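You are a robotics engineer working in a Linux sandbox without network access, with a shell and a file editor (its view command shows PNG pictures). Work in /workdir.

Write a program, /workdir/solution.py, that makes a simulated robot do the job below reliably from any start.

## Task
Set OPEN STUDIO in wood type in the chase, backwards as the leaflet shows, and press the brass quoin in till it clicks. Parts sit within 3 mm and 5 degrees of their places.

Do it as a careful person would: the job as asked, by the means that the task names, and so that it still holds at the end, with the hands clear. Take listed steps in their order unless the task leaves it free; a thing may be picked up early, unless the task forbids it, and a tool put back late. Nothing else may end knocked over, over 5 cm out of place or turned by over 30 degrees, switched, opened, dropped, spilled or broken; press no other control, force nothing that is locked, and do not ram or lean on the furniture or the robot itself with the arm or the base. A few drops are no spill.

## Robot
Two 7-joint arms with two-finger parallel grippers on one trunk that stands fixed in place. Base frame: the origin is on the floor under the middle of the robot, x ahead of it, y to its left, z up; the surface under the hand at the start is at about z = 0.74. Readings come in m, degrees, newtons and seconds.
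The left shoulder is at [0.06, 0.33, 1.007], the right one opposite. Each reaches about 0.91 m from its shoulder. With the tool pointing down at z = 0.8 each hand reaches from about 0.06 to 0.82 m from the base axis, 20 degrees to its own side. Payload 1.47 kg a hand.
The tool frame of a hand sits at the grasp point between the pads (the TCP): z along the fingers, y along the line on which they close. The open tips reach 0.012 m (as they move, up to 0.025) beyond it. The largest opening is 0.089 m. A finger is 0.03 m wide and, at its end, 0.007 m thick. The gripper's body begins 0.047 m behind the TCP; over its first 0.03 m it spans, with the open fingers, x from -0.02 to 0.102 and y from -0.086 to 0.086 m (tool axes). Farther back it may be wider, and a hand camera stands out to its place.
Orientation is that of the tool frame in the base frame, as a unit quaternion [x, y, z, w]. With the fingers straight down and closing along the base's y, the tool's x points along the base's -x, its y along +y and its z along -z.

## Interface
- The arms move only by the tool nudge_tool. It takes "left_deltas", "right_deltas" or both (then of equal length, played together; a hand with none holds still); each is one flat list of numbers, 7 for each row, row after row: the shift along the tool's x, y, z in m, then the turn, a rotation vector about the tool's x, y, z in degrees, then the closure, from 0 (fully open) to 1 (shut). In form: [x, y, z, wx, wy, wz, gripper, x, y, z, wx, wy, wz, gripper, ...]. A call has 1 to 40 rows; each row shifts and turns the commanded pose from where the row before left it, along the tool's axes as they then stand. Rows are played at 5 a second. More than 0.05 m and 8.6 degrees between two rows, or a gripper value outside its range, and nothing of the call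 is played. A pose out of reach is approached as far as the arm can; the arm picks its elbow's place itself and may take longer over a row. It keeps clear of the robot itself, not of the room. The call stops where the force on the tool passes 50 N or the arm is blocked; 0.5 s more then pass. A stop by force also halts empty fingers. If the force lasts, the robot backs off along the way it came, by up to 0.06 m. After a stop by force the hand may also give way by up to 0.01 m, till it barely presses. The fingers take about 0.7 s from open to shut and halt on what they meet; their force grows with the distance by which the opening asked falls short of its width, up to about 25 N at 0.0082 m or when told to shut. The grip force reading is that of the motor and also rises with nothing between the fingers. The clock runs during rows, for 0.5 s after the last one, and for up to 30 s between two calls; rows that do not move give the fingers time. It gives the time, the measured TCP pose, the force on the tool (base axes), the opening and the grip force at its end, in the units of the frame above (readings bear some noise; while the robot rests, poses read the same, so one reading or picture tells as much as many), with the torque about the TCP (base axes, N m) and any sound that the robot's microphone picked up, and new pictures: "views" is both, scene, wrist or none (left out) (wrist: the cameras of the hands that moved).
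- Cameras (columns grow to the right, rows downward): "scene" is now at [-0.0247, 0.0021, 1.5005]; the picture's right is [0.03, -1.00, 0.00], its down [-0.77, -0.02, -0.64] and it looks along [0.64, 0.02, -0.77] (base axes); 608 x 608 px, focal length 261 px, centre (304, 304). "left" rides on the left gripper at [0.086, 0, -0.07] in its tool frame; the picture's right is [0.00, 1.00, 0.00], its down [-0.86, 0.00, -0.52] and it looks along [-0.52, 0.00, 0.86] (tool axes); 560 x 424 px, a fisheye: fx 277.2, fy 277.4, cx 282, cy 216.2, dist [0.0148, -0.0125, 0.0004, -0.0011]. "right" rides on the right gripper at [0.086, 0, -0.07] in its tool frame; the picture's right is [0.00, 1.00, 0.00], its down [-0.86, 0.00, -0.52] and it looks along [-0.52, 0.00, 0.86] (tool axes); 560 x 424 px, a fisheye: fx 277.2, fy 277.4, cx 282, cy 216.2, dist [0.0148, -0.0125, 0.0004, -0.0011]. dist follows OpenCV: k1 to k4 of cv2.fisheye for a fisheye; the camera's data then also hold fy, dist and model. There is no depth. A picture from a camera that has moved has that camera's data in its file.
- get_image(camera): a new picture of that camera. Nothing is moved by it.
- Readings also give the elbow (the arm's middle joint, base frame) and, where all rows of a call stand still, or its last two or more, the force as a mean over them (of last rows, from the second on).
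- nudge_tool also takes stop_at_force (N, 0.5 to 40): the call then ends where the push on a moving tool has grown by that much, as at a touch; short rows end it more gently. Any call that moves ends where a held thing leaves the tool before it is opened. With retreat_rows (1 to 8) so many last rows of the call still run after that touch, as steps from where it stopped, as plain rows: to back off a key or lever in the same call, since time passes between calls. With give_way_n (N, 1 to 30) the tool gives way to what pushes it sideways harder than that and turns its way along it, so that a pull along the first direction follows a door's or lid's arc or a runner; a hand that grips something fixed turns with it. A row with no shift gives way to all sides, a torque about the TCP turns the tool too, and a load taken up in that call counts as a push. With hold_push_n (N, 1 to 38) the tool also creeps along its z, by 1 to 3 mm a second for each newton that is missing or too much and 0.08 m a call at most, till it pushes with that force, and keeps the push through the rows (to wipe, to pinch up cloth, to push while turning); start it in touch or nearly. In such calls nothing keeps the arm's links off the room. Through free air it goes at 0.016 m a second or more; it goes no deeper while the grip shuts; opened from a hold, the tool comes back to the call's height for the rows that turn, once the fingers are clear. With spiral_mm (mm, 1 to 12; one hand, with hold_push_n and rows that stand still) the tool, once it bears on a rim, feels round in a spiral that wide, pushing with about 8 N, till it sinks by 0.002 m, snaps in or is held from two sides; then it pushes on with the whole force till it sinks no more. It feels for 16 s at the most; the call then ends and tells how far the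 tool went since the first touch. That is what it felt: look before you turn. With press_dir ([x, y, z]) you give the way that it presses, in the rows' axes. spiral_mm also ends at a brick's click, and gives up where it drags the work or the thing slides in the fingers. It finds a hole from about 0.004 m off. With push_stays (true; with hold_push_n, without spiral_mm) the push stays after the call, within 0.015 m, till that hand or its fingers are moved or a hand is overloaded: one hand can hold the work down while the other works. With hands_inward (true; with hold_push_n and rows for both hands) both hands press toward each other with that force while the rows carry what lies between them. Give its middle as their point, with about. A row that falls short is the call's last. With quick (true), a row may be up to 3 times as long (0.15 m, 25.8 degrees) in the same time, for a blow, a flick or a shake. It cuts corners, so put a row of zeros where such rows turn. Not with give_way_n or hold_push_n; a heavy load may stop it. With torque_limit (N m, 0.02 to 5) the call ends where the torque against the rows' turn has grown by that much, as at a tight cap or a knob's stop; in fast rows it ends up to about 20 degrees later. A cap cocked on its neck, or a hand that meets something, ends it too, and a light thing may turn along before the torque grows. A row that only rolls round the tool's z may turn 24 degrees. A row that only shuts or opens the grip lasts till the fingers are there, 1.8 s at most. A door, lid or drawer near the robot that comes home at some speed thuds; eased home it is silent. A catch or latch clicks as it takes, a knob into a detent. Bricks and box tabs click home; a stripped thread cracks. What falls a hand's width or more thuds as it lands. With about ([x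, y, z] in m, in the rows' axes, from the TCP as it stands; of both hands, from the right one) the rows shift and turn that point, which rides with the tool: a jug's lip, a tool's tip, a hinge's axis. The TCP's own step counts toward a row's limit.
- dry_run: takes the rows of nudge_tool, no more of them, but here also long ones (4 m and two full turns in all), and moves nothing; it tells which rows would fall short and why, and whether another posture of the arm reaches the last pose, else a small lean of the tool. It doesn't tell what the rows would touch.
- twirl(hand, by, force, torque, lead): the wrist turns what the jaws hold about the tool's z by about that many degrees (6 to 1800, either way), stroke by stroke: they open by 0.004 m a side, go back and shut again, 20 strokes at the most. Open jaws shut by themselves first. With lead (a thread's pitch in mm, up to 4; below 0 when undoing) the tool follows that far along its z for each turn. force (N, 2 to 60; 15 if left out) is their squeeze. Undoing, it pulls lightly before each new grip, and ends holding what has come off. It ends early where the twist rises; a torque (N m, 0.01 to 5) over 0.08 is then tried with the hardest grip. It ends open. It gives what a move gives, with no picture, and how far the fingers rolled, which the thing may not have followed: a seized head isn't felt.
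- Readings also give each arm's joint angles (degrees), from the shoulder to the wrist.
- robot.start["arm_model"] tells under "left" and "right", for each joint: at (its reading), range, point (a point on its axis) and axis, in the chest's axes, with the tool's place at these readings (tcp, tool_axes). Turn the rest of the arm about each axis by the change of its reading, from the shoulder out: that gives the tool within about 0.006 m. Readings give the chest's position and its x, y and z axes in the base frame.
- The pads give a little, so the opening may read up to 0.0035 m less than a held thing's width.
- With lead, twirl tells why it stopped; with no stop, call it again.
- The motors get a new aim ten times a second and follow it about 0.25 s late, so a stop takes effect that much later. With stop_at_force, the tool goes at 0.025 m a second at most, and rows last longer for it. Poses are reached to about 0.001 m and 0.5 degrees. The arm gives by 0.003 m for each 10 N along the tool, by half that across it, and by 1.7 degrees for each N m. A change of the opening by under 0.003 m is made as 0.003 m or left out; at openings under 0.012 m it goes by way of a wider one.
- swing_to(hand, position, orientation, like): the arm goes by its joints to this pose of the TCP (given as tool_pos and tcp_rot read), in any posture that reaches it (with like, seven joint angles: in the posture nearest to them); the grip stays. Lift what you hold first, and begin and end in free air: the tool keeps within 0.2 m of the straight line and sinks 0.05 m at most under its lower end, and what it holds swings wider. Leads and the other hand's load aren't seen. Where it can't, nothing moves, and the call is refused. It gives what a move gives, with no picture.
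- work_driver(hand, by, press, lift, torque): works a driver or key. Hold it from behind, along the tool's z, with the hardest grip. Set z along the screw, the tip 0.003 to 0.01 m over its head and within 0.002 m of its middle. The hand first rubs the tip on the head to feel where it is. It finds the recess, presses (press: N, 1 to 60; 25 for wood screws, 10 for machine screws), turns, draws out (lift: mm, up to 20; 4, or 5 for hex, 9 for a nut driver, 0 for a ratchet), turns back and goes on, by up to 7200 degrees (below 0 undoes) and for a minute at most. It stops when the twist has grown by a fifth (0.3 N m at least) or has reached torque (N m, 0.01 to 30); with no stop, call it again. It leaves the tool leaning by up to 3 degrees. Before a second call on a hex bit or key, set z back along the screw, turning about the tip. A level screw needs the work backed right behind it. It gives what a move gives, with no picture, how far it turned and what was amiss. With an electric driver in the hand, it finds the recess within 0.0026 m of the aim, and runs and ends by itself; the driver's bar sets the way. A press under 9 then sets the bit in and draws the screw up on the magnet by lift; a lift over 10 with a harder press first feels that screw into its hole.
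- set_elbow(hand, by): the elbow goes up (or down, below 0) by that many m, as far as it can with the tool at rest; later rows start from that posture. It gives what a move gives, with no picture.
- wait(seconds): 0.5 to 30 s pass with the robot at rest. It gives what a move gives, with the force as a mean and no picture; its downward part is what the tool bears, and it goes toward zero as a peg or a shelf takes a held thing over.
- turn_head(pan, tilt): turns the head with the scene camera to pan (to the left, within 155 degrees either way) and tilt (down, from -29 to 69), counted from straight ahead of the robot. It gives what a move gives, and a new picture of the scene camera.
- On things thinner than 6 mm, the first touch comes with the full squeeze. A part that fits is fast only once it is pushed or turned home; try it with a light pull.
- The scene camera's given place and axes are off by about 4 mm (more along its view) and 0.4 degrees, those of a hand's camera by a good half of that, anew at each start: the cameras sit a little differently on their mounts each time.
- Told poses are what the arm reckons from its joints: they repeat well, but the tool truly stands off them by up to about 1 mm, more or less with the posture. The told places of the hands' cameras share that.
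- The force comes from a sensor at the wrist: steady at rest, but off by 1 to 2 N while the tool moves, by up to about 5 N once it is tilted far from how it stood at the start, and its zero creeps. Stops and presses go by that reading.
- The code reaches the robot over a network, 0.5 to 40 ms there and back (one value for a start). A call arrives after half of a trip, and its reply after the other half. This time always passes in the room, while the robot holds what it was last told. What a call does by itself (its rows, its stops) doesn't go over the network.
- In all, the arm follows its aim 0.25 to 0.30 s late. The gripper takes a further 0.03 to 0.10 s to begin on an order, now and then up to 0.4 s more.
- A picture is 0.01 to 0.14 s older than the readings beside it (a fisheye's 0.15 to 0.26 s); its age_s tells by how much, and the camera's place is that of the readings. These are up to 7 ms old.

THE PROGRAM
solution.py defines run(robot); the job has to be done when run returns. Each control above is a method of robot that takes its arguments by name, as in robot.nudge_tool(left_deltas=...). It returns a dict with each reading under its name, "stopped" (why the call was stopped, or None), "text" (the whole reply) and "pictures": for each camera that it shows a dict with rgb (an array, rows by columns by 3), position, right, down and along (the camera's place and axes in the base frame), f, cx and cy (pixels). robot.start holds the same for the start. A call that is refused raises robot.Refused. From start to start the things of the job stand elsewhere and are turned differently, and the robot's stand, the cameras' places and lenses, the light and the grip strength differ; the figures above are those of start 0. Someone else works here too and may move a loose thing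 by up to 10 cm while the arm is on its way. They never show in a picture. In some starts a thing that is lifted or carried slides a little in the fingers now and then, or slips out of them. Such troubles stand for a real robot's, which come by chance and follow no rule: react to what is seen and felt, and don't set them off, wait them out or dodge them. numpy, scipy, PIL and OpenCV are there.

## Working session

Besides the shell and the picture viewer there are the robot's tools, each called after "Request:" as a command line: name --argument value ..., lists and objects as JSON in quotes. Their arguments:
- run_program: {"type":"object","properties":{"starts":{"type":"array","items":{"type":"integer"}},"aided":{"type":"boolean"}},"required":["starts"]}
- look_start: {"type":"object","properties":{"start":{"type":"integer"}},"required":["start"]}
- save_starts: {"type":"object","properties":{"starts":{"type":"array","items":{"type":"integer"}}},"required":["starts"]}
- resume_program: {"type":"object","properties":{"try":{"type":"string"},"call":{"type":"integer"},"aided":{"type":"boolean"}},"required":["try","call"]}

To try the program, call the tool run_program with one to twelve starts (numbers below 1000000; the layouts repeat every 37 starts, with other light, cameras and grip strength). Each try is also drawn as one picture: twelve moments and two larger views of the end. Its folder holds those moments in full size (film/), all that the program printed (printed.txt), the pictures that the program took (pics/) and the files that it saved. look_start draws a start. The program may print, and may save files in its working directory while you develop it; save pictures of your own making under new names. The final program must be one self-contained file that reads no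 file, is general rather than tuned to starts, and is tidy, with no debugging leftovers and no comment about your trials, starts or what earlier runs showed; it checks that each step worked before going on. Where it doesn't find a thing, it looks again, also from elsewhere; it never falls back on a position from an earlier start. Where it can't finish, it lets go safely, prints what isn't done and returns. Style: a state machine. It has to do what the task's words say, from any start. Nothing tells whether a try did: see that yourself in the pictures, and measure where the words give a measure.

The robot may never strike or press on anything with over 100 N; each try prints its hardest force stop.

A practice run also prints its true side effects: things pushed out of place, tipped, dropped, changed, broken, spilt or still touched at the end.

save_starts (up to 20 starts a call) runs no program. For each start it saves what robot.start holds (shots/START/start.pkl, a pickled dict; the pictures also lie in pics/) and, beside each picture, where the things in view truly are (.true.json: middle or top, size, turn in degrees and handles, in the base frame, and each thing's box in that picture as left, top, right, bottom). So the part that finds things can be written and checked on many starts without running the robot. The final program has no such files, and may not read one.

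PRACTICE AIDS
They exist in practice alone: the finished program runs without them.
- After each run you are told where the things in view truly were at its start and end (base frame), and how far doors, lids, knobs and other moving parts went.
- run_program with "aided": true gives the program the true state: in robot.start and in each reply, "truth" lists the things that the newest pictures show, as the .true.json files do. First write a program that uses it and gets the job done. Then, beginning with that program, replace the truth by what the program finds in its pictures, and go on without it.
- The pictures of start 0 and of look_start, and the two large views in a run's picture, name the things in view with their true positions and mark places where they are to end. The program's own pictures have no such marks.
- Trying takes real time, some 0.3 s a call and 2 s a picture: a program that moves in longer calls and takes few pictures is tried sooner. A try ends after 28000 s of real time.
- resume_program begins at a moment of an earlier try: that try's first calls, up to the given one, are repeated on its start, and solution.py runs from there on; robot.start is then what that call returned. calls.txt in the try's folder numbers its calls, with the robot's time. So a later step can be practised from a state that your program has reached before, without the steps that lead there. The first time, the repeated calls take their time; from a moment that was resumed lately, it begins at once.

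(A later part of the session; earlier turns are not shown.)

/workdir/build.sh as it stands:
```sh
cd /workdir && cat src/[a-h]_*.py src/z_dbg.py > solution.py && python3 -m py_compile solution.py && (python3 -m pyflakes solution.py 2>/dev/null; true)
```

```bash
cd /workdir && sed -n 330,600p src/h_main.py; cat src/y_fault.py src/z_dbg.py
```

```text
        self.spot = plan.part.pose.p
        self.bench.loose.remove(plan.part)
        if not arm.follow([arm.pose.shifted(d * UP) for d in (0.003, 0.012, 0.025, 0.04)]) or not self.holding(arm):
            return self.recover
        return self.carry if plan.final else self.lay_down

    def holding(self, arm):
        return -5 * MM < arm.gap - self.plan.width < (4 if self.plan.final else 7) * MM

    def recover(self):
        """A move with a part in hand went wrong: lay the part down if it's still there, else look where it fell."""
        arm = self.plan.arm
        dbg('lost', arm.reply['stopped'], arm.gap, show=True)
        self.tries[self.slot, self.plan.manner] += 0.3
        arm.follow([arm.pose.shifted(0.005 * UP), arm.pose.shifted(0.02 * UP)])
        if arm.gap > 6 * MM and not self.too_often('recover', 4):
            return self.set_aside
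        self.held = None
        arm.follow([arm.pose], FULL_GAP)
        return self.look_around

    def bring(self, arm, poses, look=False):
        """Carry the part through poses. Tells whether it's still in hand at their end."""
        done = arm.follow(poses, look=look)
        self.spot = arm.pose.to_world(self.held.p)
        return done and self.holding(arm)

    # ---- states: putting a part down

    def lay_down(self):
        """Lay the part on a free spot, to take it anew from there."""
        plan, arm, bench = self.plan, self.plan.arm, self.bench
        down = plan.goal @ self.held.inverse()
        if not self.bring(arm, self.way(arm, arm.pose, down.shifted(0.04 * UP), True)):
            return self.recover
        near = down.shifted(0.014 * UP)
        arm.follow(line(arm.pose, near, 0.005) + line(near, down.shifted(-1.5 * MM * UP), 0.0015), stop_at_force=3)
        dbg('laid', (arm.pose.p - down.p) * 1000)
        arm.set_fingers(max(arm.gap, plan.width) + 0.014)
        self.held = None
        self.tries[self.slot, 'stage'] += 1
        self.back_out(arm, look=True)
        expected = Part(plan.part.kind, bench.laid_flat(plan.part.shape, plan.goal, plan.goal.p + UP))
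        bench.loose.append(expected)
        seen = bench.look_closer(expected, self.photo(arm))
        self.spot = expected.pose.p
        return self.look_around if seen is None or seen.unreadable else self.choose

    def set_aside(self):
        """The part can't be set as it's held: lay it down, to take it anew."""
        plan = self.plan
        posture = max(FACES_UP, key=lambda R: R[2] @ plan.goal.R[2])
        rest = self.planner.rests(plan.arm, plan.part, self.held.inverse(), posture,
                                  self.planner.free_spots(plan.part, self.slot))[1]
        plan.goal, plan.final = rest or plan.part.pose, False
        return self.lay_down

    def entry(self, target):
        """Where the part is lowered: off its slot by enough to pass the parts that are set."""
        bench, slot = self.bench, self.slot
        shape = (np.zeros((1, 3)), SHAPES[slot.kind].half[None])
        ways = np.array(slot.early + slot.late)
        offsets = sorted(itertools.product(BACK_OFF + np.arange(13) * MM, repeat=len(ways)), key=sum)
        places = target.p - np.array(offsets) @ ways @ bench.chase.R.T
        room = clearance(places, np.array([target.R] * len(places)), shape, [part.box for part in bench.in_forme])
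        return Pose(places[np.argmax(room > BACK_OFF - 0.8 * MM)], target.R)

    def carry(self):
        """Bring the part over its slot, and see there how it sits in the hand and where the chase is."""
        plan, arm, bench, slot = self.plan, self.plan.arm, self.bench, self.slot
        for attempt in range(5):
            plan.goal = max(self.planner.targets(slot), key=lambda pose: np.sum(pose.R * plan.goal.R))
            above = self.entry(plan.goal).shifted(0.029 * UP) @ self.held.inverse()
            off = arm.pose.inverse() @ above
            if attempt and np.linalg.norm(off.p) < 3 * MM and np.trace(off.R) > 2.997:
                return self.insert
            if attempt and not np.isfinite(self.drop()):
                break
            poses = line(arm.pose, above, 0.01) if attempt else self.way(arm, arm.pose, above, True)
            if not self.bring(arm, poses, look=True):
                return self.recover
            picture = self.photo(arm, plan.width)
            part = find_in_hand(slot.kind, arm.pose @ self.held, picture)
            change = self.held.inverse() @ arm.pose.inverse() @ part.pose
            chase = bench.chase
            seen = bench.follow_chase([picture], [part.box])
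            dbg('in hand', change.p * 1000, Rotation.from_matrix(change.R).as_rotvec(degrees=True), part.colour, part.edges,
                'chase', seen, chase.to_local(bench.chase.p)[:2] * 1000, bench.chase.yaw, show=not seen or not part.confirmed or np.linalg.norm(change.p) > 3 * MM)
            if not seen and not self.too_often('chase in sight', 1):
                bench.lost_chase = True
                return self.set_aside
            if part.edges > 0.4:
                self.held = arm.pose.inverse() @ part.pose
        self.failed()
        return self.set_aside

    def drop(self):
        """From what height the part can be let go in its slot, as it now sits in the hand."""
        grip = self.held.inverse()
        return self.planner.drops(self.slot, self.plan.goal, grip.p[None], grip.R[None], 5 * MM, -1.4 * MM)[0]

    def insert(self):
        """Lower the part beside its place and slide it home by feel."""
        plan, arm, slot = self.plan, self.plan.arm, self.slot
        grip, drop, self.spot = self.held.inverse(), self.drop(), plan.goal.p
        dbg('drop', drop * 1000, show=not np.isfinite(drop))
        if not np.isfinite(drop):
            return self.set_aside
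        first = self.entry(plan.goal).shifted(max(drop, OVER_WALL if slot.early else 0) * UP) @ grip
        level = Pose((*first.p[:2], arm.pose.p[2] - 1 * MM), first.R)
        home = plan.goal.shifted(drop * UP) @ grip
        free = self.lower(arm, [level] + line(level, first, 0.0025))
        for way in slot.early if free else ():
            self.slide(arm, home, way, slot.ease)
            free = self.lower(arm, line(arm.pose, Pose((*arm.pose.p[:2], home.p[2]), home.R), 0.0015))
        if not self.holding(arm):
            return self.recover
        if not free:
            dbg('blocked', show=True)
            arm.follow([arm.pose.shifted(0.004 * UP), level])
            return self.set_aside if self.too_often('insert', 2) else self.carry
        for way in slot.late:
            self.slide(arm, home, way, slot.ease)
        arm.set_fingers(plan.width + Planner.RELEASE)
        slot.part = Part(slot.kind, Pose((*arm.pose.to_world(self.held.p)[:2], plan.goal.p[2]), plan.goal.R))
        self.held, self.latest = None, slot
        if slot.kind == 'quoin':
            return self.check
        if slot.short:
            arm.follow([arm.pose.shifted(self.bench.chase.R @ (-1.5 * MM, 0, 1 * MM))])
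        self.back_out(arm)
        return self.push

    def lower(self, arm, poses):
        """Go down with care. Tells whether the hand got (nearly) all the way."""
        free = arm.follow(poses + poses[-1:], stop_at_force=4)
        short = arm.pose.p[2] - poses[-1].p[2]
        dbg('lower', free, self.bench.chase.R.T @ (arm.pose.p - poses[-1].p) * 1000, show=not free)
        if not free and short < 2.5 * MM:
            arm.follow([arm.pose.shifted(0.8 * MM * UP)])
        return short < 2.5 * MM

    def slide(self, arm, home, way, ease, within=1.5 * MM):
        """Move along a way of the chase till the hand is about home or gets no further; then ease off in steps."""
        direction, unloaded = self.bench.chase.R @ way, arm.force
        for force in (TOUCH, 1.3 * TOUCH, 1.6 * TOUCH, 1.6 * TOUCH):
            before = (home.p - arm.pose.p) @ direction
            arm.feel(direction * (max(before, 0) + 1.2 * MM), force)
            dbg('slide', bool(arm.reply['stopped']), self.bench.chase.R.T @ (arm.pose.p - home.p) * 1000, (unloaded - arm.force) @ direction)
            left = (home.p - arm.pose.p) @ direction
            if left < within or force > TOUCH and before - left < 0.7 * MM:
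                break
        for _ in range(4 if ease else 0):
            arm.follow([arm.pose.shifted(-ease * direction)] * 2)
            dbg('ease', self.bench.chase.R.T @ (arm.pose.p - home.p) * 1000, (unloaded - arm.force) @ direction)
            if (unloaded - arm.force) @ direction < 0.5:
                break

    def push(self):
        """Push the part up to its row with the back of the shut fingers; a leaning hand uses their low corner."""
        arm, chase, slot = self.busy, self.bench.chase, self.latest
        part, R, ahead, start_gap = slot.part, arm.pose.R, chase.R @ AHEAD, 11 * MM
        lead = R @ (13 * MM * np.clip(-R[2, 0] / 0.6, -1, 1), 0, tip_reach(0))
        behind = part.pose.p - ahead * (part.shape.half[1] + FINGER_TIP + start_gap) - lead
        start = Pose(behind + UP * (chase.p[2] + OVER_WALL + 0.5 * MM - lowest(behind, R, hand_boxes(0, 0))), R)
        arm.follow(line(arm.pose, start.shifted(0.028 * UP), 0.012), opening=0)
        arm.set_fingers(0)
        if self.lower(arm, line(arm.pose, start, 0.0035)):
            short = (chase.to_world(slot.place) - part.pose.p) @ ahead
            self.slide(arm, start.shifted(ahead * (start_gap + short)), AHEAD, 2.5 * MM, within=FINGER_BACK - FINGER_TIP)
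            part.pose = part.pose.shifted(ahead * short)
        return self.check

    def check(self):
        """Look whether the part stands in its place, and the others still in theirs."""
        arm, bench, slot = self.busy, self.bench, self.latest
        self.back_out(arm, look=True, aside=0.03 if slot.kind == 'stick' else 0.045)
        pictures, self.spot = [self.photo(arm)], bench.chase.p
        seen = bench.follow_chase(pictures)
        dbg('chase', seen, bench.chase.p[:2] * 1000, bench.chase.yaw)
        if not seen or bench.review_forme(pictures):
            return self.look_around
        if any(map(bench.overhang, bench.slots)) and not self.locked and not self.too_often('seat', 2):
            return self.seat
        if slot.kind != 'quoin' and not bench.stands_at(slot, slot.part) and not self.too_often('push', 2):
            return self.push
        return self.choose

    def seat(self):
        """A stick rests on the wall with one end: push that end in till it drops."""
        bench = self.bench
        slot = next(filter(bench.overhang, bench.slots))
        overhang = bench.overhang(slot)
        outward = np.sign(overhang) * RIGHT
        flush = outward * (slot.part.shape.half[0] + FINGER_WIDTH / 2) + (0, slot.place[1] - 3 * MM, OVER_WALL + 0.5 * MM)
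        travel = outward * (abs(overhang) + 8 * MM)
        start, arm = self.fingers_over(bench.chase.to_world(flush + travel)), self.busy
        dbg('seat', overhang * 1000, show=True)
        if self.lower(arm, line(arm.pose, start, 0.0035)):
            self.slide(arm, start.shifted(-bench.chase.R @ travel), -outward, 2.5 * MM)
        slot.part.pose = bench.chase @ Pose(slot.place, bench.chase.R.T @ slot.part.pose.R)
        self.back_out(arm)
        self.fingers_over(slot.part.pose.p + 0.01 * UP)
        return self.check

    def drag(self):
        """No grip fits between a stray part and the row: press on its top and draw it away."""
        bench, part = self.bench, self.stray
        dbg('drag', part.kind, part.pose.tilt, bench.chase.to_local(part.pose.p) * 1000, show=True)
        back = -bench.chase.R @ AHEAD
        reach = np.abs(np.array([back, UP]) @ part.pose.R) @ part.shape.half
        start = self.fingers_over(part.pose.p + reach[1] * UP + back * (reach[0] - 4 * MM))
        arm = self.busy
        arm.follow(line(arm.pose, start.shifted(0.012 * UP), 0.005))
        arm.feel(-0.016 * UP, TOUCH)
        arm.follow(line(arm.pose, arm.pose.shifted(0.026 * back), 0.0015), hold_push_n=3, press_dir=(-UP @ arm.pose.R).tolist())
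        self.back_out(arm)
        self.spot = part.pose.p
        return self.look_around

    # ---- states: locking up

    def press(self):
        """Press the quoin down with the shut fingers till it clicks; if it doesn't, it has to be set anew."""
        slot = self.bench.slots[-1]
        if self.too_often('press', 5):
            return self.stop('the quoin did not click')
        touch = self.fingers_over(slot.part.pose.p + slot.part.shape.half[2] * UP)
        arm, self.latest = self.busy, slot
        arm.follow(line(arm.pose, touch.shifted(0.012 * UP), 0.005))
        arm.feel(-0.015 * UP, 4)
        dbg('touch', (arm.pose.p - touch.p) * 1000, tool_angles(touch.R), show=True)
        for force in (22, 32):
            arm.follow([arm.pose] * 14, hold_push_n=force, press_dir=(-UP @ arm.pose.R).tolist())
            dbg('push', force, (arm.pose.p - touch.p) * 1000, arm.reply[arm.name + '_contact_force'], arm.clicks, show=True)
            if self.locked:
                return self.check
        self.back_out(arm)
        self.spot, slot.part = slot.part.pose.p, None
        self.tries[slot, 'take over'] += 1
        return self.look_around

    def proof(self):
        """The forme is locked: does every part stand in its place?"""
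        bench = self.bench
        wrong = [slot.kind for slot in bench.slots if not bench.stands_at(slot, slot.part)]
        return self.stop(f'out of place: {", ".join(wrong)}') if wrong else self.withdraw

    def withdraw(self):
        """Put down what is still held, and take the hand away."""
        if self.held:
            arm, self.held = self.plan.arm, None
            arm.feel(-0.1 * UP, 4)
            arm.set_fingers(arm.gap + 0.014)
            self.back_out(arm)
        self.make_way()


def run(robot):
    Compositor(dbg_robot(robot)).run()


FAULT = dict(rng=None, done=set())


def stick_hook(self, name):
    if FAULT['rng'] is None:
        FAULT['rng'] = np.random.default_rng(int(abs(self.robot.start['left_tool_pos'][0]) * 1e4))
    rng, done = FAULT['rng'], FAULT['done']
    if name == 'push' and self.latest.kind == 'stick' and 'roll' not in done:
        done.add('roll')
        dbg('INJECT topple', show=True)
        self.stray = self.latest.part
        self.drag()
    if name == 'insert' and self.slot.kind == 'stick' and 'roll' in done and self.slot not in done:
        done.add(self.slot)
        off = rng.choice([-1, 1]) * rng.uniform(2.5, 6) * MM
        self.held.p += self.plan.arm.pose.R.T @ self.bench.chase.R[:, 0] * off
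        dbg('INJECT stick offset', -off * 1000, show=True)


HOOKS.append(stick_hook)


import pickle, os, time


def dbg(*args, show=False):
    text = ' '.join(f'{a:.2f}' if isinstance(a, (float, np.floating)) else np.array2string(np.asarray(a, float), precision=3 if np.abs(a).max() < 1.2 else 1, suppress_small=True, floatmode='fixed') if isinstance(a, (np.ndarray, list)) else str(a) for a in args)
    with open('log.txt', 'a') as f:
        f.write(('* ' if show else '  ') + text + '\n')


def encode(o, memo):
    if isinstance(o, (Recorder,)):
        return ('@', 'robot')
    if isinstance(o, Shape):
        return ('@', 'shape', next(k for k, v in SHAPES.items() if v is o))
    if isinstance(o, np.random.Generator):
        return ('@', 'rng')
    if isinstance(o, (Pose, Part, Slot, Plan, Arm, Bench, Planner, Compositor, HandPicture)):
        if id(o) in memo:
            return ('@', 'ref', id(o))
        memo[id(o)] = o
        d = dict(o.__dict__)
        if isinstance(o, HandPicture):
            d = dict(args=o.args, standard=getattr(o, 'standard', None))
        return ('@', 'obj', id(o), type(o).__name__, encode(d, memo))
    if isinstance(o, dict):
        return ('@', type(o).__name__, [(encode(k, memo), encode(v, memo)) for k, v in o.items() if not (isinstance(k, str) and k == 'rgb')])
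    if isinstance(o, (list, tuple)):
        return ('@', 'list' if isinstance(o, list) else 'tuple', [encode(v, memo) for v in o])
    if isinstance(o, np.ndarray):
        return ('@', 'array', o.tolist())
    if isinstance(o, np.generic):
        return o.item()
    return o


def decode(o, memo, robot, load):
    if not (isinstance(o, tuple) and o and o[0] == '@'):
        return o
    d = lambda v: decode(v, memo, robot, load)
    tag = o[1]
    if tag == 'robot': return robot
    if tag == 'shape': return SHAPES[o[2]]
    if tag == 'rng': return np.random.default_rng(0)
    if tag == 'ref': return memo[o[2]]
    if tag == 'array': return np.array(o[2])
    if tag == 'list': return [d(v) for v in o[2]]
    if tag == 'tuple': return tuple(d(v) for v in o[2])
    if tag == 'obj':
        cls = globals()[o[3]]
        x = memo[o[2]] = cls.__new__(cls)
        fields = d(o[4])
        if cls is HandPicture:
            x.__init__(*fields['args'])
            if fields['standard'] is not None:
                x.take_standard(fields['standard'])
        else:
            x.__dict__.update(fields)
        return x
    r = {d(k): d(v) for k, v in o[2]}
    if 'file' in r:
        r['rgb'] = load(r['file'])
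    return collections.Counter(r) if tag == 'Counter' else r


_init, _standard = HandPicture.__init__, HandPicture.take_standard
def _init2(self, *args):
    self.args = args
    _init(self, *args)
def _standard2(self, colour):
    self.standard = colour
    _standard(self, colour)
HandPicture.__init__, HandPicture.take_standard = _init2, _standard2


class Recorder:
    def __init__(self, robot):
        self.robot, self.Refused, self.start, self.count, self.fault = robot, robot.Refused, robot.start, 0, None
        self.write('start', self.start)

    def write(self, *item):
        with open('record.pkl', 'ab') as f:
            pickle.dump((self.count, encode(item, {})), f)

    def __getattr__(self, name):
        def call(**kw):
            if self.fault:
                kw = self.fault(name, kw)
            self.count += 1
            try:
                reply = getattr(self.robot, name)(**kw)
            except self.Refused as e:
                self.write('refused', name, kw, str(e))
                raise
            for camera, data in reply.get('pictures', {}).items():
                data['file'] = '%03d_%s' % (self.count, camera)
            self.write('call', name, kw, reply)
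            if 'heard' in reply['text']:
                dbg([l for l in reply['text'].split('\n') if 'heard' in l][0], show=True)
            return reply
        return call


def dbg_robot(robot):
    return Recorder(robot)


def dbg_state(self, state):
    dbg(state.__name__, self.robot.count, '%.0fs' % time.process_time())
    self.robot.write('state', state.__name__, self)
    for hook in HOOKS:
        hook(self, state.__name__)


HOOKS = []
```

```bash
cd /workdir && sed -n 1,320p src/e_bench.py
```

```text
# ------------------------------------------------------ what is on the bench

CHASE_OUTER = np.array([191, 166]) * MM
CHASE_INNER = np.array([159, 134]) * MM
CHASE_FLOOR, CHASE_WALL = 4 * MM, 10 * MM
RIB_SIZE, RIB_PLACE = np.array([6, 17, 4]) * MM, 32 * MM
BOARD_SIZE = np.array([0.8, 0.3, 0.012])
LEAFLET_SIZE, LEAFLET_LEAN = np.array([0.42, 0.30]), 18
RIGHT, AHEAD = np.eye(3)[:2]
BACK_OFF = 3 * MM
SAME_BOTH_WAYS = ('O', 'N', 'S', 'I', 'spacer', 'stick', 'quoin')
FAMILIES = (((DARK, PALE), tuple(LETTER_WIDTHS)), ((RED,), ('spacer', 'stick')), ((BRASS,), ('quoin',)))
FACES_UP = [np.eye(3), turn((0, 1, 0), 90), turn((0, 1, 0), -90),
            turn((1, 0, 0), 90), turn((1, 0, 0), -90), turn((0, 1, 0), 180)]


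def slab_shape(size, low, high, spacing):
    shape = Shape((*size, high - low))
    shape.add_box((*-size / 2, low), (*size / 2, high), spacing)
    return shape


CHASE = slab_shape(CHASE_OUTER, -CHASE_FLOOR, CHASE_WALL - 1.1 * MM, 2 * MM)      # its rim is bevelled
BOARD = slab_shape(BOARD_SIZE[:2], -BOARD_SIZE[2], 0, 5 * MM)


def find_slab(pictures, size, z, hollow=(0, 0)):
    """Where a dark, level rectangle or frame lies in the pictures, and how well it matches."""
    step, rim = 4 * MM, 0.03
    grid = np.stack(np.meshgrid(np.arange(0.1, 1.25, step), np.arange(-0.9, 0.9, step), [z], indexing='ij'), -1)[:, :, 0]
    tone = total = 0
    for picture in pictures:
        uv = picture.project(grid)
        colour = colour_of(sample(picture.rgb.astype(np.float32), uv))
        weight = (picture.shows(uv) + 1e-4) / np.linalg.norm(grid - picture.camera.p, axis=-1) ** 8
        tone += weight * (colour @ (0.5, 1, 1) if size[0] < 0.3 else colour[..., 0])
        total += weight
    best = (-1, None)
    for yaw in range(-120, -59, 3):
        axes = turn(UP, yaw)[:2, :2]
        reach = np.ceil(np.abs(axes) @ (size / 2 + rim) / step).astype(int)
        cells = np.abs(np.stack(np.meshgrid(*[np.arange(-n, n + 1) * step for n in reach], indexing='ij'), -1) @ axes)
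        outside = (cells - size / 2).max(-1)
        counts = (outside < rim) & (2 * cells >= hollow).any(-1)
        match = np.nan_to_num(cv2.matchTemplate((tone / total).astype(np.float32), (outside > 0).astype(np.float32),
                                                cv2.TM_CCOEFF_NORMED, mask=counts.astype(np.float32)), posinf=0)
        peak = np.unravel_index(match.argmax(), match.shape)
        if match[peak] > best[0]:
            best = (match[peak], Pose(grid[tuple(peak + reach)], turn(UP, yaw)))
    return best


def box_distance(points, box):
    """How far points lie outside a box (pose, half size); below 0 inside."""
    beyond = np.abs(box[0].to_local(points)) - box[1]
    return np.linalg.norm(np.maximum(beyond, 0), axis=-1) + np.minimum(beyond.max(-1), 0)


def levelled(R):
    """The nearest axes of which one stands straight up."""
    k = np.abs(R[2]).argmax()
    axis = R[:, k] * np.sign(R[2, k])
    return turn(np.cross(axis, UP), angle_between(axis, UP)) @ R


def slant(R):
    """The angle by which a block is off lying on one of its faces."""
    return np.degrees(np.arccos(min(np.abs(R[2]).max(), 1)))


def colour_evidence(shape, places, axes, pictures, boxes=()):
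    """For many poses: the area (mm2) whose colour speaks for the shape less that against, and all its area."""
    evidence, area, views = np.zeros((3, len(places)))
    points = places[:, None] + shape.spot @ axes.transpose(0, 2, 1)
    for picture in pictures:
        sight = np.einsum('ki,kij->kj', unit(picture.camera.p - places), axes)
        weight = np.maximum(sight @ shape.normal.T, 0) * shape.area
        which, spot = np.nonzero(weight)
        weight, seen = weight[which, spot], points[which, spot]
        u, v = np.clip(np.round(picture.project(seen)), 0, np.array(picture.clear.shape[::-1]) - 1).astype(int).T
        clear = picture.clear[v, u] * ~hidden(seen, picture.camera.p, boxes)
        evidence += np.bincount(which, weight * clear * picture.votes[shape.material[spot], v, u], len(places))
        shown = np.bincount(which, weight * clear, len(places))
        area += shown
        views += shown / np.bincount(which, weight, len(places))
    views = np.maximum(views, 0.7)
    return evidence / views, area / views


class Part:
    """One piece of type or furniture, and where it was last seen."""

    def __init__(self, kind, pose):
        self.kind, self.shape, self.pose = kind, SHAPES[kind], pose
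        if kind not in LETTER_WIDTHS and pose.tilt > 90:
            self.pose = Pose(pose.p, pose.R @ turn((1, 0, 0), 180))
        self.colour = self.edges = self.evidence = 0.0
        self.views = []

    @property
    def box(self):
        return self.pose, self.shape.half

    @property
    def merit(self):
        doubt = dict(quoin=0.7, stick=0.85, spacer=0.95).get(self.kind, 1) if self.pose.tilt > 45 else 1
        return doubt * self.evidence * self.edges ** 2

    @property
    def unreadable(self):
        """Whether it's a letter that doesn't lie face up."""
        return self.kind in LETTER_WIDTHS and self.pose.tilt > 50

    @property
    def confirmed(self):
        return self.colour > 0.25 and self.edges > 0.45 or self.colour > 0.1 and self.edges > 0.65

    @property
    def belied(self):
        return self.colour + 2 * self.edges < 1

    def judge(self, pictures, boxes=()):
        """Note how well pictures bear the pose out."""
        evidence, area = colour_evidence(self.shape, self.pose.p[None], self.pose.R[None], pictures, boxes)
        self.evidence, self.colour = max(evidence[0], 0), evidence[0] / max(area[0], 100)
        self.edges = edge_support(self.shape, self.pose, pictures, boxes)[0]
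        self.views = pictures
        return self


def fit_part(kind, pose, pictures, freedom, reaches, boxes=(), axes=np.eye(3)):
    """Fit and judge a part. A stick's long edges don't tell where it lies along them, so its ends are sought first."""
    shape = SHAPES[kind]
    if kind == 'stick':
        pose = fit(shape, pose, pictures, freedom, reaches[:3], boxes, axes)
        shifts = np.arange(-18, 19) * MM
        places = pose.p + np.outer(shifts, pose.R[:, 0])
        ends, beyond = (colour_evidence(probe, places, np.array([pose.R] * len(shifts)), pictures, boxes)[0]
                        for probe in (STICK_ENDS, BEYOND_STICK))
        pose = Pose(places[np.argmax(ends - 0.5 * beyond - 3 * np.abs(shifts) / MM)], pose.R)
    return Part(kind, fit(shape, pose, pictures, freedom, reaches, boxes, axes)).judge(pictures, boxes)


class Slot:
    """A part's place in the chase when all is pushed up to the far right corner.

    The part is lowered a little off and slid up by feel: along the ways in
    early while its foot is above the wall, along those in late before it's let
    go. Type is let go short of its row, where the fingers have room beside it;
    sticks and quoin are let go in place from the height drop, eased off their
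    row first so that it doesn't flick them over.
    """

    def __init__(self, kind, x, y, early, late, short=0.0, drop=0.8 * MM):
        self.kind, self.early, self.late, self.short, self.drop = kind, early, late, short, drop
        self.ease = 0 if short else 0.7 * MM
        self.place = np.array([x, y, SHAPES[kind].half[2]])
        self.part = None


def forme():
    """The slots in the leaflet's order. Type reads from right to left."""
    slots, y = [], CHASE_INNER[1] / 2
    for row in (('spacer', *'OPEN', 'spacer'), 'STUDIO'):
        x = CHASE_INNER[0] / 2
        for k, kind in enumerate(row):
            half = SHAPES[kind].half
            early, late = ([RIGHT], []) if k == len(row) - 1 else ([], [RIGHT])
            slots.append(Slot(kind, x - half[0], y - half[1], early, late, short=16 * MM))
            x -= 2 * half[0]
        y -= 2 * half[1] + SHAPES['stick'].half[1]
        slots.append(Slot('stick', 0, y, [], [AHEAD], drop=10 * MM))
        y -= SHAPES['stick'].half[1]
    return slots + [Slot('quoin', 0, y - SHAPES['quoin'].half[1], [AHEAD], [], drop=3 * MM)]


class Bench:
    """What is known of the work: chase (middle of its floor), board (middle of its top), leaflet and parts."""

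    def __init__(self, chase, board):
        self.chase, self.board = chase, board
        self.leaflet = board @ Pose((0, BOARD_SIZE[1] / 2 + 0.02, -BOARD_SIZE[2]))
        self.slots, self.loose, self.survey = forme(), [], []
        self.lost_chase = False
        self.random = np.random.default_rng(0)

    @property
    def in_forme(self):
        return [slot.part for slot in self.slots if slot.part]

    @property
    def table_z(self):
        return self.board.p[2] - BOARD_SIZE[2]

    def off_board(self, points):
        return (np.abs(self.board.to_local(points)[..., :2]) - BOARD_SIZE[:2] / 2).max(-1)

    def off_chase(self, points, size=CHASE_OUTER):
        return (np.abs(self.chase.to_local(points)[..., :2]) - size / 2).max(-1)

    def ground_under(self, points):
        ground = np.select([self.off_chase(points, CHASE_INNER + 0.004) < 0, self.off_chase(points) < 0,
                            self.off_board(points) < 0],
                           [self.chase.p[2], self.chase.p[2] + CHASE_WALL, self.board.p[2]], self.table_z)
        for part in self.in_forme:
            over = (np.abs(part.pose.to_local(points)) < part.shape.half + 1 * MM)[..., :2].all(-1)
            ground = np.where(over, part.pose.p[2] + part.shape.half[2], ground)
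        return ground

    def chase_boxes(self):
        """Its floor, its walls and the ribs that hold the quoin."""
        outer, inner = CHASE_OUTER / 2, CHASE_INNER / 2
        wall, z = (outer - inner) / 2, CHASE_WALL / 2
        boxes = [((0, 0, -CHASE_FLOOR / 2), (*outer, CHASE_FLOOR / 2))]
        for s in (-1, 1):
            boxes += [((s * (inner[0] + wall[0]), 0, z), (wall[0], outer[1], z)),
                      ((0, s * (inner[1] + wall[1]), z), (outer[0], wall[1], z)),
                      ((s * RIB_PLACE, RIB_SIZE[1] / 2 - inner[1], RIB_SIZE[2] / 2), RIB_SIZE / 2)]
        return [(self.chase @ Pose(middle), np.array(half)) for middle, half in boxes]

    def way_round(self, start, end):
        """Corners by which a part gets into the chase without passing over what is set."""
        if not self.in_forme or self.off_chase(start) < 0 or self.off_chase(end) > 0:
            return []
        x, y, z = self.chase.to_local(start)
        side = np.copysign(CHASE_INNER[0] / 2 + 0.035, x)
        front = min(slot.place[1] - slot.part.shape.half[1] for slot in self.slots if slot.part) - 0.035
        corners = [(side, y, z)] * int(abs(x) < abs(side)) + [(side, front, z)]
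        return list(self.chase.to_world(corners)) if y > front else []

    def board_box(self):
        return self.board @ Pose((0, 0, -BOARD_SIZE[2] / 2)), BOARD_SIZE / 2

    def leaflet_box(self):
        half = np.array([LEAFLET_SIZE[0] / 2 + 0.04, 0.05, LEAFLET_SIZE[1] / 2])
        return self.leaflet @ Pose((0, 0, 0), turn((1, 0, 0), -LEAFLET_LEAN)) @ Pose((0, *half[1:])), half

    def clashes(self, shape, places, axes, but=None):
        """For many poses of a part, whether it would reach well into one that is set."""
        boxes = [part.box for part in self.in_forme if part is not but]
        return clearance(places, axes, (np.zeros((1, 3)), shape.half[None]), boxes) < -3 * MM

    def boxes_near(self, point, but=None, within=0.07):
        """The things that may hide what lies at a point."""
        boxes = [part.box for part in self.loose + self.in_forme if part is not but]
        return [box for box in boxes + self.chase_boxes() + [self.board_box()] if box_distance(point, box) < within]

    # ---- the fixed things

    def read_colours(self, picture):
        """Give a picture its votes for each material, with the board and the table as the standard."""
        uv = np.stack(np.meshgrid(*[np.arange(0, n, 6) for n in picture.clear.shape[::-1]]), -1).reshape(-1, 2)
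        points = picture.on_level(uv, self.board.p[2])
        off = self.off_board(points)
        plain = (picture.shows(uv) & (self.off_chase(points) > 0.025) & (np.abs(off) > 0.015) & (off < 0.15)
                 & (self.board.to_local(points)[:, 1] < BOARD_SIZE[1] / 2))
        values = colour_of(sample(picture.smooth, uv)) - np.outer(off > 0, TABLE_COLOUR)
        picture.take_standard(np.median(values[plain] if plain.sum() > 30 else values, axis=0))

    def measure_fixed_things(self, pictures):
        """Fit chase, board and leaflet; tells whether the first two were seen."""
        match, chase = find_slab(pictures, CHASE_OUTER, self.chase.p[2] + 6 * MM, CHASE_INNER * bool(self.in_forme))
        boxes, freedom = [part.box for part in self.in_forme], (0.03, 0.03, 0.002, 0.01, 0.01, 5)
        chase = fit(CHASE, chase.shifted(-6 * MM * UP), pictures, freedom, (6, 5, 4, 3, 2, 1.5), boxes)
        # Two cameras never quite agree, which would show as a false height: each tells it by itself.
        z = np.mean([fit(CHASE, chase, list(own), freedom, boxes=boxes).p[2]
                     for _, own in itertools.groupby(pictures, lambda picture: picture.mount)])
        chase = fit(CHASE, Pose((*chase.p[:2], z), chase.R), pictures, LEVEL, (2, 1.5, 1, 1), boxes)
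        board = self.board if self.survey else self.board.shifted(chase.p - self.chase.p)
        board = fit(BOARD, Pose((*board.p[:2], chase.p[2] - CHASE_FLOOR), board.R), pictures, LEVEL,
                    (15, 12, 8, 5, 3, 2, 1.5, 1, 1))
        dbg('fixed', match, chase.p * 1000, chase.yaw, board.p * 1000, edge_support(CHASE, chase, pictures)[0], edge_support(BOARD, board, pictures)[0])
        if match < 0.6 or min(edge_support(CHASE, chase, pictures)[0], edge_support(BOARD, board, pictures)[0]) < 0.3:
            return False
        self.move_chase(chase)
        self.board, self.survey, self.lost_chase = board, pictures, False
        for picture in pictures:
            self.read_colours(picture)
        self.measure_leaflet(pictures)
        return True

    def measure_leaflet(self, pictures):
        """Find the leaflet's foot: where white paper begins behind the board, on the left and on the right."""
        depths = BOARD_SIZE[1] / 2 + np.arange(0.012, 0.15, 0.002)
        feet = []
        for side in (-1, 1):
            grid = np.stack(np.meshgrid(side * np.linspace(0.03, 0.17, 30), depths, [-BOARD_SIZE[2]]), -1)[:, :, 0]
            points = self.board.to_world(grid)
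            white, seen = np.zeros((2, len(depths)))
            for picture in pictures:
                uv = picture.project(points)
                shown = picture.shows(uv) & (np.linalg.norm(points - picture.camera.p, axis=-1) < 0.36)
                white += np.sum(shown & (sample(picture.warmth, uv) < -0.4), 1)
                seen += shown.sum(1)
            feet.append(depths[np.argmax(white > 0.4 * seen + 2)])
        yaw = np.clip(np.degrees((feet[1] - feet[0]) / 0.2), -3, 3)
        self.leaflet = self.board @ Pose((0, min(np.mean(feet), min(feet) + 0.005), -BOARD_SIZE[2]), turn(UP, yaw))

    def is_bare(self, spot, radius):
        """Whether the last survey showed bare table or board all round a spot."""
        points = spot + radius * np.vstack([turn(UP, np.arange(0, 360, 20)) @ (r, 0, 0) for r in (0.35, 0.7, 1)])
        best = np.zeros(len(points))
        for picture in self.survey:
            if np.linalg.norm(picture.camera.p - spot) < 0.42:
                uv = picture.project(points)
                best = np.maximum(best, picture.shows(uv) * sample(picture.bare, uv))
        return np.mean(best > 0.5) > 0.93

    # ---- the loose parts

    def views_of(self, shape, pose, pictures, least=0.45):
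        """The pictures that show a part best, the best first."""
        points = pose.to_world(shape.edge[::7])
        share = np.array([picture.shows(picture.project(points)).mean() for picture in pictures])
        distance = np.array([np.linalg.norm(picture.camera.p - pose.p) for picture in pictures])
        order = np.argsort(distance / (share + 0.01))
        return [pictures[k] for k in order[:4] if share[k] > least and distance[k] < 0.42]
```

```bash
cd /workdir && sed -n 320,620p src/e_bench.py; cat /tmp/key.sh; ls runs
```

```text
    def laid_flat(self, shape, pose, eye):
        """The pose moved along the line of sight till it lies flat on the ground."""
        R = levelled(pose.R)
        z = self.ground_under(pose.p) + np.abs(R[2]) @ shape.half
        return Pose(eye + (pose.p - eye) * (z - eye[2]) / (pose.p[2] - eye[2]), R)

    def plausibility(self, part):
        """A factor for a slanting pose: the part needs a step or another part to lean on, and can't lie in the ground."""
        points = part.pose.to_world(part.shape.edge)
        ground = self.ground_under(points)
        if np.sort(points[:, 2] - ground)[len(points) // 10] < -7 * MM:
            return 0.2
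        leans = any(box_distance(points, other.box).min() < 3 * MM for other in self.loose + self.in_forme
                    if np.linalg.norm(other.pose.p - part.pose.p) > 0.012)
        return 0.9 if leans or np.ptp(ground) > 3 * MM and abs(np.min(points[:, 2] - ground)) < 5 * MM else 0.6

    def settle(self, kind, pose, pictures, boxes, reaches=(3, 2, 1.5, 1, 1)):
        """The part that the pictures show near a pose: lying flat, unless they clearly say otherwise."""
        shape = SHAPES[kind]
        free = fit_part(kind, pose, pictures, FREE, reaches, boxes)
        free.evidence *= self.plausibility(free)
        flats = [self.laid_flat(shape, start, pictures[0].camera.p) for start in (free.pose, pose)]
        if np.linalg.norm(flats[0].p - flats[1].p) < 1.5 * MM:
            del flats[1]
        flat = max((fit_part(kind, start, pictures, LEVEL, reaches[1:], boxes) for start in flats), key=lambda part: part.merit)
        near = slant(free.pose.R) < 2.5 and np.linalg.norm(free.pose.p - flat.pose.p) < 2.5 * MM
        return flat if flat.merit > (0.7 if near else 1) * free.merit else free

    def unexplained_patches(self, picture, materials, within):
        """Patches of a picture in a part's colours where no known thing is: (rank, pixel) for each."""
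        mask = ((picture.shares[list(materials)].sum(0) > 0.55) * picture.clear).astype(np.uint8)
        if PALE in materials:
            mask = cv2.morphologyEx(mask, cv2.MORPH_CLOSE, np.ones((3, 3), np.uint8))
        known = [part.box for part in self.loose + self.in_forme]
        if DARK in materials:
            iron = self.hull_mask(picture, [(self.chase, np.append(CHASE_OUTER / 2, CHASE_WALL))])
            mask[(iron > 0) & (picture.shares[PALE] < 0.4)] = 0
        mask[self.hull_mask(picture, known) > 0] = 0
        count, labels, stats, middles = cv2.connectedComponentsWithStats(
            cv2.morphologyEx(mask, cv2.MORPH_OPEN, np.ones((3, 3), np.uint8)))
        cut = set(np.unique(labels[cv2.erode(picture.clear, np.ones((5, 5))) == 0]))
        patches = []
        for k in range(1, count):
            place = picture.on_level(middles[k], self.board.p[2] + 0.01)
            distance = np.linalg.norm(place - picture.camera.p)
            area = stats[k, cv2.CC_STAT_AREA] * (distance / MM / picture.focal[0]) ** 2
            if (distance > within or not 200 < area < 9000 or self.off_board(place) > 0.2
                    or self.board.to_local(place)[1] > BOARD_SIZE[1] / 2 + 0.1
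                    or hidden(place[None], picture.camera.p, [self.leaflet_box()])[0]
                    or picture.shares[materials[-1]][labels == k].mean() < 0.2):
                continue
            patches.append((distance + 0.2 * (k in cut), middles[k]))
        return patches

    @staticmethod
    def hull_mask(picture, boxes):
        mask = np.zeros(picture.clear.shape, np.uint8)
        for pose, half in boxes:
            corners = CORNERS * (half + 2 * MM)
            outline = np.vstack([np.linspace(a, b, 5) for a, b in itertools.combinations(corners, 2)])
            cv2.fillConvexPoly(mask, cv2.convexHull(np.round(picture.project(pose.to_world(outline))).astype(np.int32)), 1)
        return mask

    def likely_axes(self, kind, place, fallen):
        """Ways a part may lie at a place: on any face, or tipped over an edge of the board; if fallen, over anything."""
        faces = FACES_UP if kind in LETTER_WIDTHS else FACES_UP[:2] + FACES_UP[3:4] * (kind != 'stick')
        yaws = turn(UP, np.arange(0, 360 if kind in LETTER_WIDTHS else 180, 4 if kind == 'stick' else 10))
        flat = np.concatenate([yaws @ face for face in faces])
        local, axes = self.board.to_local(place), [flat]
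        for k, side in itertools.product((0, 1), (-1, 1)):
            if fallen or abs(side * local[k] - BOARD_SIZE[k] / 2) < 0.04:
                hinge = np.cross(UP, side * self.board.R[:, k])
                axes += [turn(hinge, tip) @ (flat if fallen else yaws) for tip in ((7,) if kind == 'stick' else (16, 30))]
        return np.concatenate(axes)

    def identify(self, picture, pixel, kinds, pictures, fallen):
        """The part that best explains a patch of a picture, if any does."""
        place = picture.on_level(pixel, self.board.p[2] + 0.008)
        boxes = self.boxes_near(place, within=0.04)
        views = [picture] + [view for view in self.views_of(SHAPES['O'], Pose(place), pictures) if view is not picture][:2]
        guesses = []
        for kind in kinds:
            shape, axes = SHAPES[kind], self.likely_axes(kind, place, fallen)
            above = np.abs(axes[:, 2]) @ shape.half
            for ground in set(np.round(self.ground_under(place + 0.014 * CORNERS), 4)):
                places = picture.on_level(pixel, (ground + above)[:, None])
                evidence = colour_evidence(shape, places, axes, views[:1])[0]
                guesses += [(evidence[k], kind, Pose(places[k], axes[k])) for k in self.distinct_best(evidence, axes)]
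        guesses = sorted(guesses, key=lambda guess: -guess[0])[:28 if fallen else 14]
        guesses = [self.climb(kind, pose, views) for _, kind, pose in guesses]
        guesses = sorted(guesses, key=lambda guess: -guess[0])[:10 if fallen else 6]
        parts = []
        for evidence, kind, pose in guesses:
            views = self.views_of(SHAPES[kind], pose, pictures)
            if views and evidence > max(100, 0.6 * guesses[0][0]):
                parts.append(self.settle(kind, pose, views, boxes))
        if not parts:
            return None
        part = self.best_reading(max(parts, key=lambda part: part.merit), boxes)
        return part if part.confirmed else None

    def best_reading(self, part, boxes):
        """The part, or what else might lie in its place: another letter, or the block on another face."""
        pose, views = part.pose, part.views
        if part.kind in LETTER_WIDTHS:
            unseen = collections.Counter('OPENSTUDIO') - collections.Counter(
                other.kind for other in self.loose + self.in_forme if not other.unreadable)
            others = [Part(kind, pose @ Pose((0, 0, 0), turn(AHEAD, roll) @ turn(UP, yaw)))
                      for kind in LETTER_WIDTHS for roll in (0, 90, 180, 270)
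                      for yaw in (0, 180)[:1 if kind in SAME_BOTH_WAYS else 2]]
            others = [other for other in others if not other.unreadable or other.kind in unseen
                      and (part.unreadable or part.edges < 0.7)]
            for other in others:
                if slant(pose.R) < 1:
                    other.pose = self.laid_flat(other.shape, other.pose, other.pose.p + UP)
            others = sorted(others, key=lambda other: -other.judge(views, boxes).merit)[:4 + 4 * part.unreadable]
            bonus = 1 if not part.unreadable else 1.1 if part.kind in unseen else 0.7
        else:
            long_axis = np.eye(3)[part.shape.half.argmax()]
            others, bonus = [Part(part.kind, pose @ Pose((0, 0, 0), turn(long_axis, 90)))], 1
        rival = max((self.settle(other.kind, other.pose, views, boxes) for other in others), key=lambda other: other.merit)
        return rival if rival.merit > bonus * part.merit else part

    @staticmethod
    def distinct_best(evidence, axes, count=3):
        chosen = []
        for k in np.argsort(-evidence)[:60]:
            if len(chosen) < count and all(np.sum(axes[k] * axes[j]) < 2.5 for j in chosen):
                chosen.append(k)
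        return chosen

    def climb(self, kind, pose, pictures):
        """Improve a rough pose by its colours, in a random search that narrows."""
        shape, place, axes = SHAPES[kind], pose.p, pose.R
        spin = np.radians(6) * min(1, 0.03 / shape.half.max())
        for width in (1.3, 1.1, 0.9, 0.7, 0.5, 0.3):
            steps = self.random.normal(size=(40, 6)) * width * (self.random.random((40, 6)) < 0.6)
            steps[0] = 0
            places = place + (steps[:, :3] * (1.5 * MM + 0.1 * shape.half)) @ axes.T * (1, 1, 0.6)
            turned = Rotation.from_rotvec(steps[:, 3:] * spin * (0.5, 0.5, 1)).as_matrix() @ axes
            evidence = colour_evidence(shape, places, turned, pictures)[0]
            best = evidence.argmax()
            place, axes = places[best], turned[best]
        return evidence[best], kind, Pose(place, axes)

    def discover(self, pictures, within=0.4, fallen=False):
        """Add the unknown parts that lie within a range of the cameras; if fallen, search harder for odd poses."""
        known = len(self.loose)
        for materials, kinds in FAMILIES:
            tried = []
            while True:
                patches = [(rank, k, pixel) for k, picture in enumerate(pictures)
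                           for rank, pixel in self.unexplained_patches(picture, materials, within)
                           if not any(j == k and np.linalg.norm(pixel - old) < 4 for j, old in tried)]
                for _, k, pixel in sorted(patches, key=lambda patch: patch[0]):
                    tried.append((k, pixel))
                    part = self.identify(pictures[k], pixel, kinds, pictures, False)
                    if fallen and (part is None or part.edges < 0.7):
                        parts = [part, self.identify(pictures[k], pixel, kinds, pictures, True)]
                        part = max(filter(None, parts), key=lambda part: part.merit, default=None)
                    if (part and all(box_distance(part.pose.p, other.box) > 0 for other in self.loose)
                            and not self.clashes(part.shape, *stacked([part.pose]))[0]):
                        self.loose.append(part)
                        break
                else:
                    break
        self.loose[known:] = [self.best_reading(part, self.boxes_near(part.pose.p, but=part)) if part.unreadable else part
                              for part in self.loose[known:]]

    def forget_missing(self, pictures):
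        """Drop the loose parts that new pictures should show and don't."""
        for part in list(self.loose):
            views = [view for view in self.views_of(part.shape, part.pose, pictures, least=0.7)
                     if np.linalg.norm(view.camera.p - part.pose.p) < 0.26]
            boxes = self.boxes_near(part.pose.p, but=part)
            if views and Part(part.kind, part.pose).judge(views, boxes).colour < -0.1:
                self.loose.remove(part)

    def look_closer(self, part, picture):
        """Measure a loose part anew in a close picture. Gives the part as now known, or None if it's gone."""
        self.loose.remove(part)
        boxes = self.boxes_near(part.pose.p)
        seen = self.settle(part.kind, part.pose, [picture], boxes)
        if max(seen.pose.tilt, part.pose.tilt) > 1 and np.linalg.norm(seen.pose.p - part.pose.p) < 6 * MM:
            together = self.settle(part.kind, part.pose, [picture] + part.views[:3], boxes)
            if Part(together.kind, together.pose).judge([picture], boxes).edges > 0.8 * seen.edges:
                seen = together
        seen = self.best_reading(seen, boxes)
        if not seen.confirmed or seen.colour + seen.edges < 0.9:
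            return None
        self.loose.append(seen)
        return seen

    # ---- the forme

    def find_seated(self, slot, pictures, roll=0):
        """A slot's part as the pictures show it on the chase's floor near where it was, rolled by so many degrees."""
        shape, was = slot.part.shape, self.chase.inverse() @ slot.part.pose @ Pose((0, 0, 0), turn(RIGHT, roll))
        was.p[2] = np.abs(was.R[2]) @ shape.half
        boxes = self.boxes_near(slot.part.pose.p, but=slot.part, within=0.1)
        steps = np.array(list(itertools.product(np.arange(-8, 7, 2) * MM, np.arange(-14, 7, 2) * MM, (-6, -3, 0, 3, 6))))
        steps[:, 2] *= min(1, 0.03 / shape.half[0])
        places, axes = was.p + steps * (1, 1, 0), turn(UP, steps[:, 2]) @ was.R
        inside = (np.abs(places) + np.abs(axes) @ shape.half)[:, :2] < CHASE_INNER / 2 + 2 * MM
        places, axes = self.chase.to_world(places), self.chase.R @ axes
        possible = inside.all(1) & ~self.clashes(shape, places, axes, but=slot.part)
        evidence = colour_evidence(shape, places, axes, pictures, boxes)[0] - 1e4 * ~possible
        starts = [self.chase @ was] + [Pose(places[k], axes[k]) for k in np.argsort(-evidence)[:2]]
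        freedom = (0.4 * MM if slot.kind == 'stick' else 2 * MM, 2 * MM, 1e-5, 0.01, 0.01, 3)
        parts = [fit_part(slot.kind, start, pictures, freedom, (1.5, 1.5, 1, 1), boxes, self.chase.R) for start in starts]
        parts[0].evidence *= 1.1
        return max(parts, key=lambda part: part.merit)

    def stands_at(self, slot, part, short=3 * MM, skew=4):
        """Whether a part stands in a slot, or no more than so far short of it and so many degrees askew."""
        local = self.chase.inverse() @ part.pose
        x, y, z = local.p - slot.place
        period = 180 if slot.kind in SAME_BOTH_WAYS else 360
        return (part.kind == slot.kind and part.pose.tilt < 6 and abs(x) < 5 * MM and -short < y < 3 * MM
                and abs(z) < 3 * MM and abs((local.yaw + period / 2) % period - period / 2) < skew)

    def has_rolled(self, slot, upright, pictures):
        """Whether a stick that has just been set is better explained as lying on its side."""
        if slot.kind != 'stick' or slot.part is not self.in_forme[-1]:
            return False
        rolled = self.find_seated(slot, pictures, roll=90)
        dbg('  rolled', rolled.merit / upright.merit, (self.chase.to_local(rolled.pose.p) - slot.place)[1] * 1000)
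        return rolled.merit > upright.merit and self.chase.to_local(rolled.pose.p)[1] < slot.place[1] - 1 * MM

    def overhang(self, slot):
        """How far a slot's stick is off to one side, if that means that an end rests on the wall; else 0.

        Later parts hide some of it, and it's then measured less well.
        """
        if slot.kind != 'stick' or not slot.part:
            return 0
        x = self.chase.to_local(slot.part.pose.p)[0]
        return x if abs(x) > (1.8 if slot.part is self.in_forme[-1] else 5) * MM else 0

    def review_forme(self, pictures):
        """Measure the set parts anew. Gives the slots whose parts are in doubt."""
        doubts = []
        for slot in self.slots:
            if slot.part:
                views = self.views_of(slot.part.shape, slot.part.pose, pictures)
                part = self.find_seated(slot, views) if views else slot.part
                local = self.chase.inverse() @ part.pose
                dbg('  forme', slot.kind, (local.p - slot.place)[:2] * 1000, (local.yaw + 90) % 180 - 90, part.colour, part.edges, show=not part.confirmed)
                if part.belied or views and self.has_rolled(slot, part, views):
                    doubts.append(slot)
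                elif part.confirmed or not slot.part.confirmed:
                    slot.part = part
        return doubts

    def follow_chase(self, pictures, boxes=()):
        """Measure the chase anew, since it may slide; what is set in it goes along. Tells whether it was seen."""
        boxes = [part.box for part in self.in_forme + self.loose] + list(boxes)
        for reaches in ((2.5, 1.5, 1, 1), (10, 7, 5, 3, 2, 1, 1)):
            chase = fit(CHASE, self.chase, pictures, (0.005, 0.005, 1e-5, 0.01, 0.01, 2), reaches, boxes)
            support, count = edge_support(CHASE, chase, pictures, boxes)
            dbg('  follow', support, count)
            if support > 0.5 and count > 60:
                self.move_chase(chase)
                return True
        return False

    def move_chase(self, chase):
        for part in self.in_forme:
            part.pose = chase @ self.chase.inverse() @ part.pose
        self.chase = chase


def find_in_hand(kind, expected, picture):
    """The held part: as it was taken, unless the picture clearly shows that it slid down or turned between the pads."""
    shape, across = SHAPES[kind], picture.tool.R[:, 1]
    axes = np.column_stack([unit(np.cross(across, UP)), across, UP])

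    def fitted(start, freedom):
        return fit_part(kind, start, [picture], freedom, (2.5, 2, 1.5, 1, 0.7), axes=axes)

    still = fitted(expected, (1.5 * MM, 0.3 * MM, 0.15 * MM, 1, 1, 1))
    slides = np.array(list(itertools.product(np.arange(-9, 10, 3) * MM, np.arange(0, -13, -3) * MM, range(-32, 33, 8))))
    slides[:, 2] *= min(1, 0.03 / shape.half.max())
    places = expected.p + slides[:, :2] @ axes[:, ::2].T
    turned = turn(axes[:, 1], slides[:, 2]) @ expected.R
    evidence = colour_evidence(shape, places, turned, [picture])[0]
    slid = [fitted(start, (3 * MM, 0.3 * MM, 0.01, 1, 20, 1))
            for start in [expected] + [Pose(places[k], turned[k]) for k in np.argsort(-evidence)[:3]]]
    slid = [part for part in slid if part.merit > 1.2 * still.merit and part.edges > still.edges + 0.06
            and part.pose.p[2] < expected.p[2] + 2 * MM]
    return max(slid + [still], key=lambda part: part.merit)
for r in "$@"; do echo "== $r"; grep '^\*' /workdir/runs/$r/log.txt | grep -vE '^\* +forme .* (0\.[3-9][0-9]|1\.00) (0\.[6-9][0-9]|1\.00)$' | awk '/^\* plan/ && !/rest/ {printf "%s%s(%s %.1f) ", "", $3, substr($4,1,1), $5; next} {print ""; print}' | grep -v '^$' | cut -c1-230; echo; done
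002_start1
003_start0
004_start0
005_start0
006_start1
006_start14
006_start5
007_start1
007_start11
007_start12
007_start14
007_start15
007_start17
007_start3
007_start5
007_start8
007_start9
008_start0
008_start1
008_start10
008_start7
009_start0
009_start10
009_start14
009_start5
010_start0
010_start5
010_start8
010_start9
011_start2
011_start3
011_start4
011_start6
012_start1
012_start10
012_start11
012_start12
012_start13
012_start14
012_start15
012_start7
013_start12
013_start14
013_start15
013_start16
013_start17
013_start18
013_start19
013_start7
014_start1
014_start10
014_start9
```

```bash
cd /workdir && sh build.sh && cp -r src /tmp/src_v5 && grep -c INJECT solution.py
```

```text
0
```

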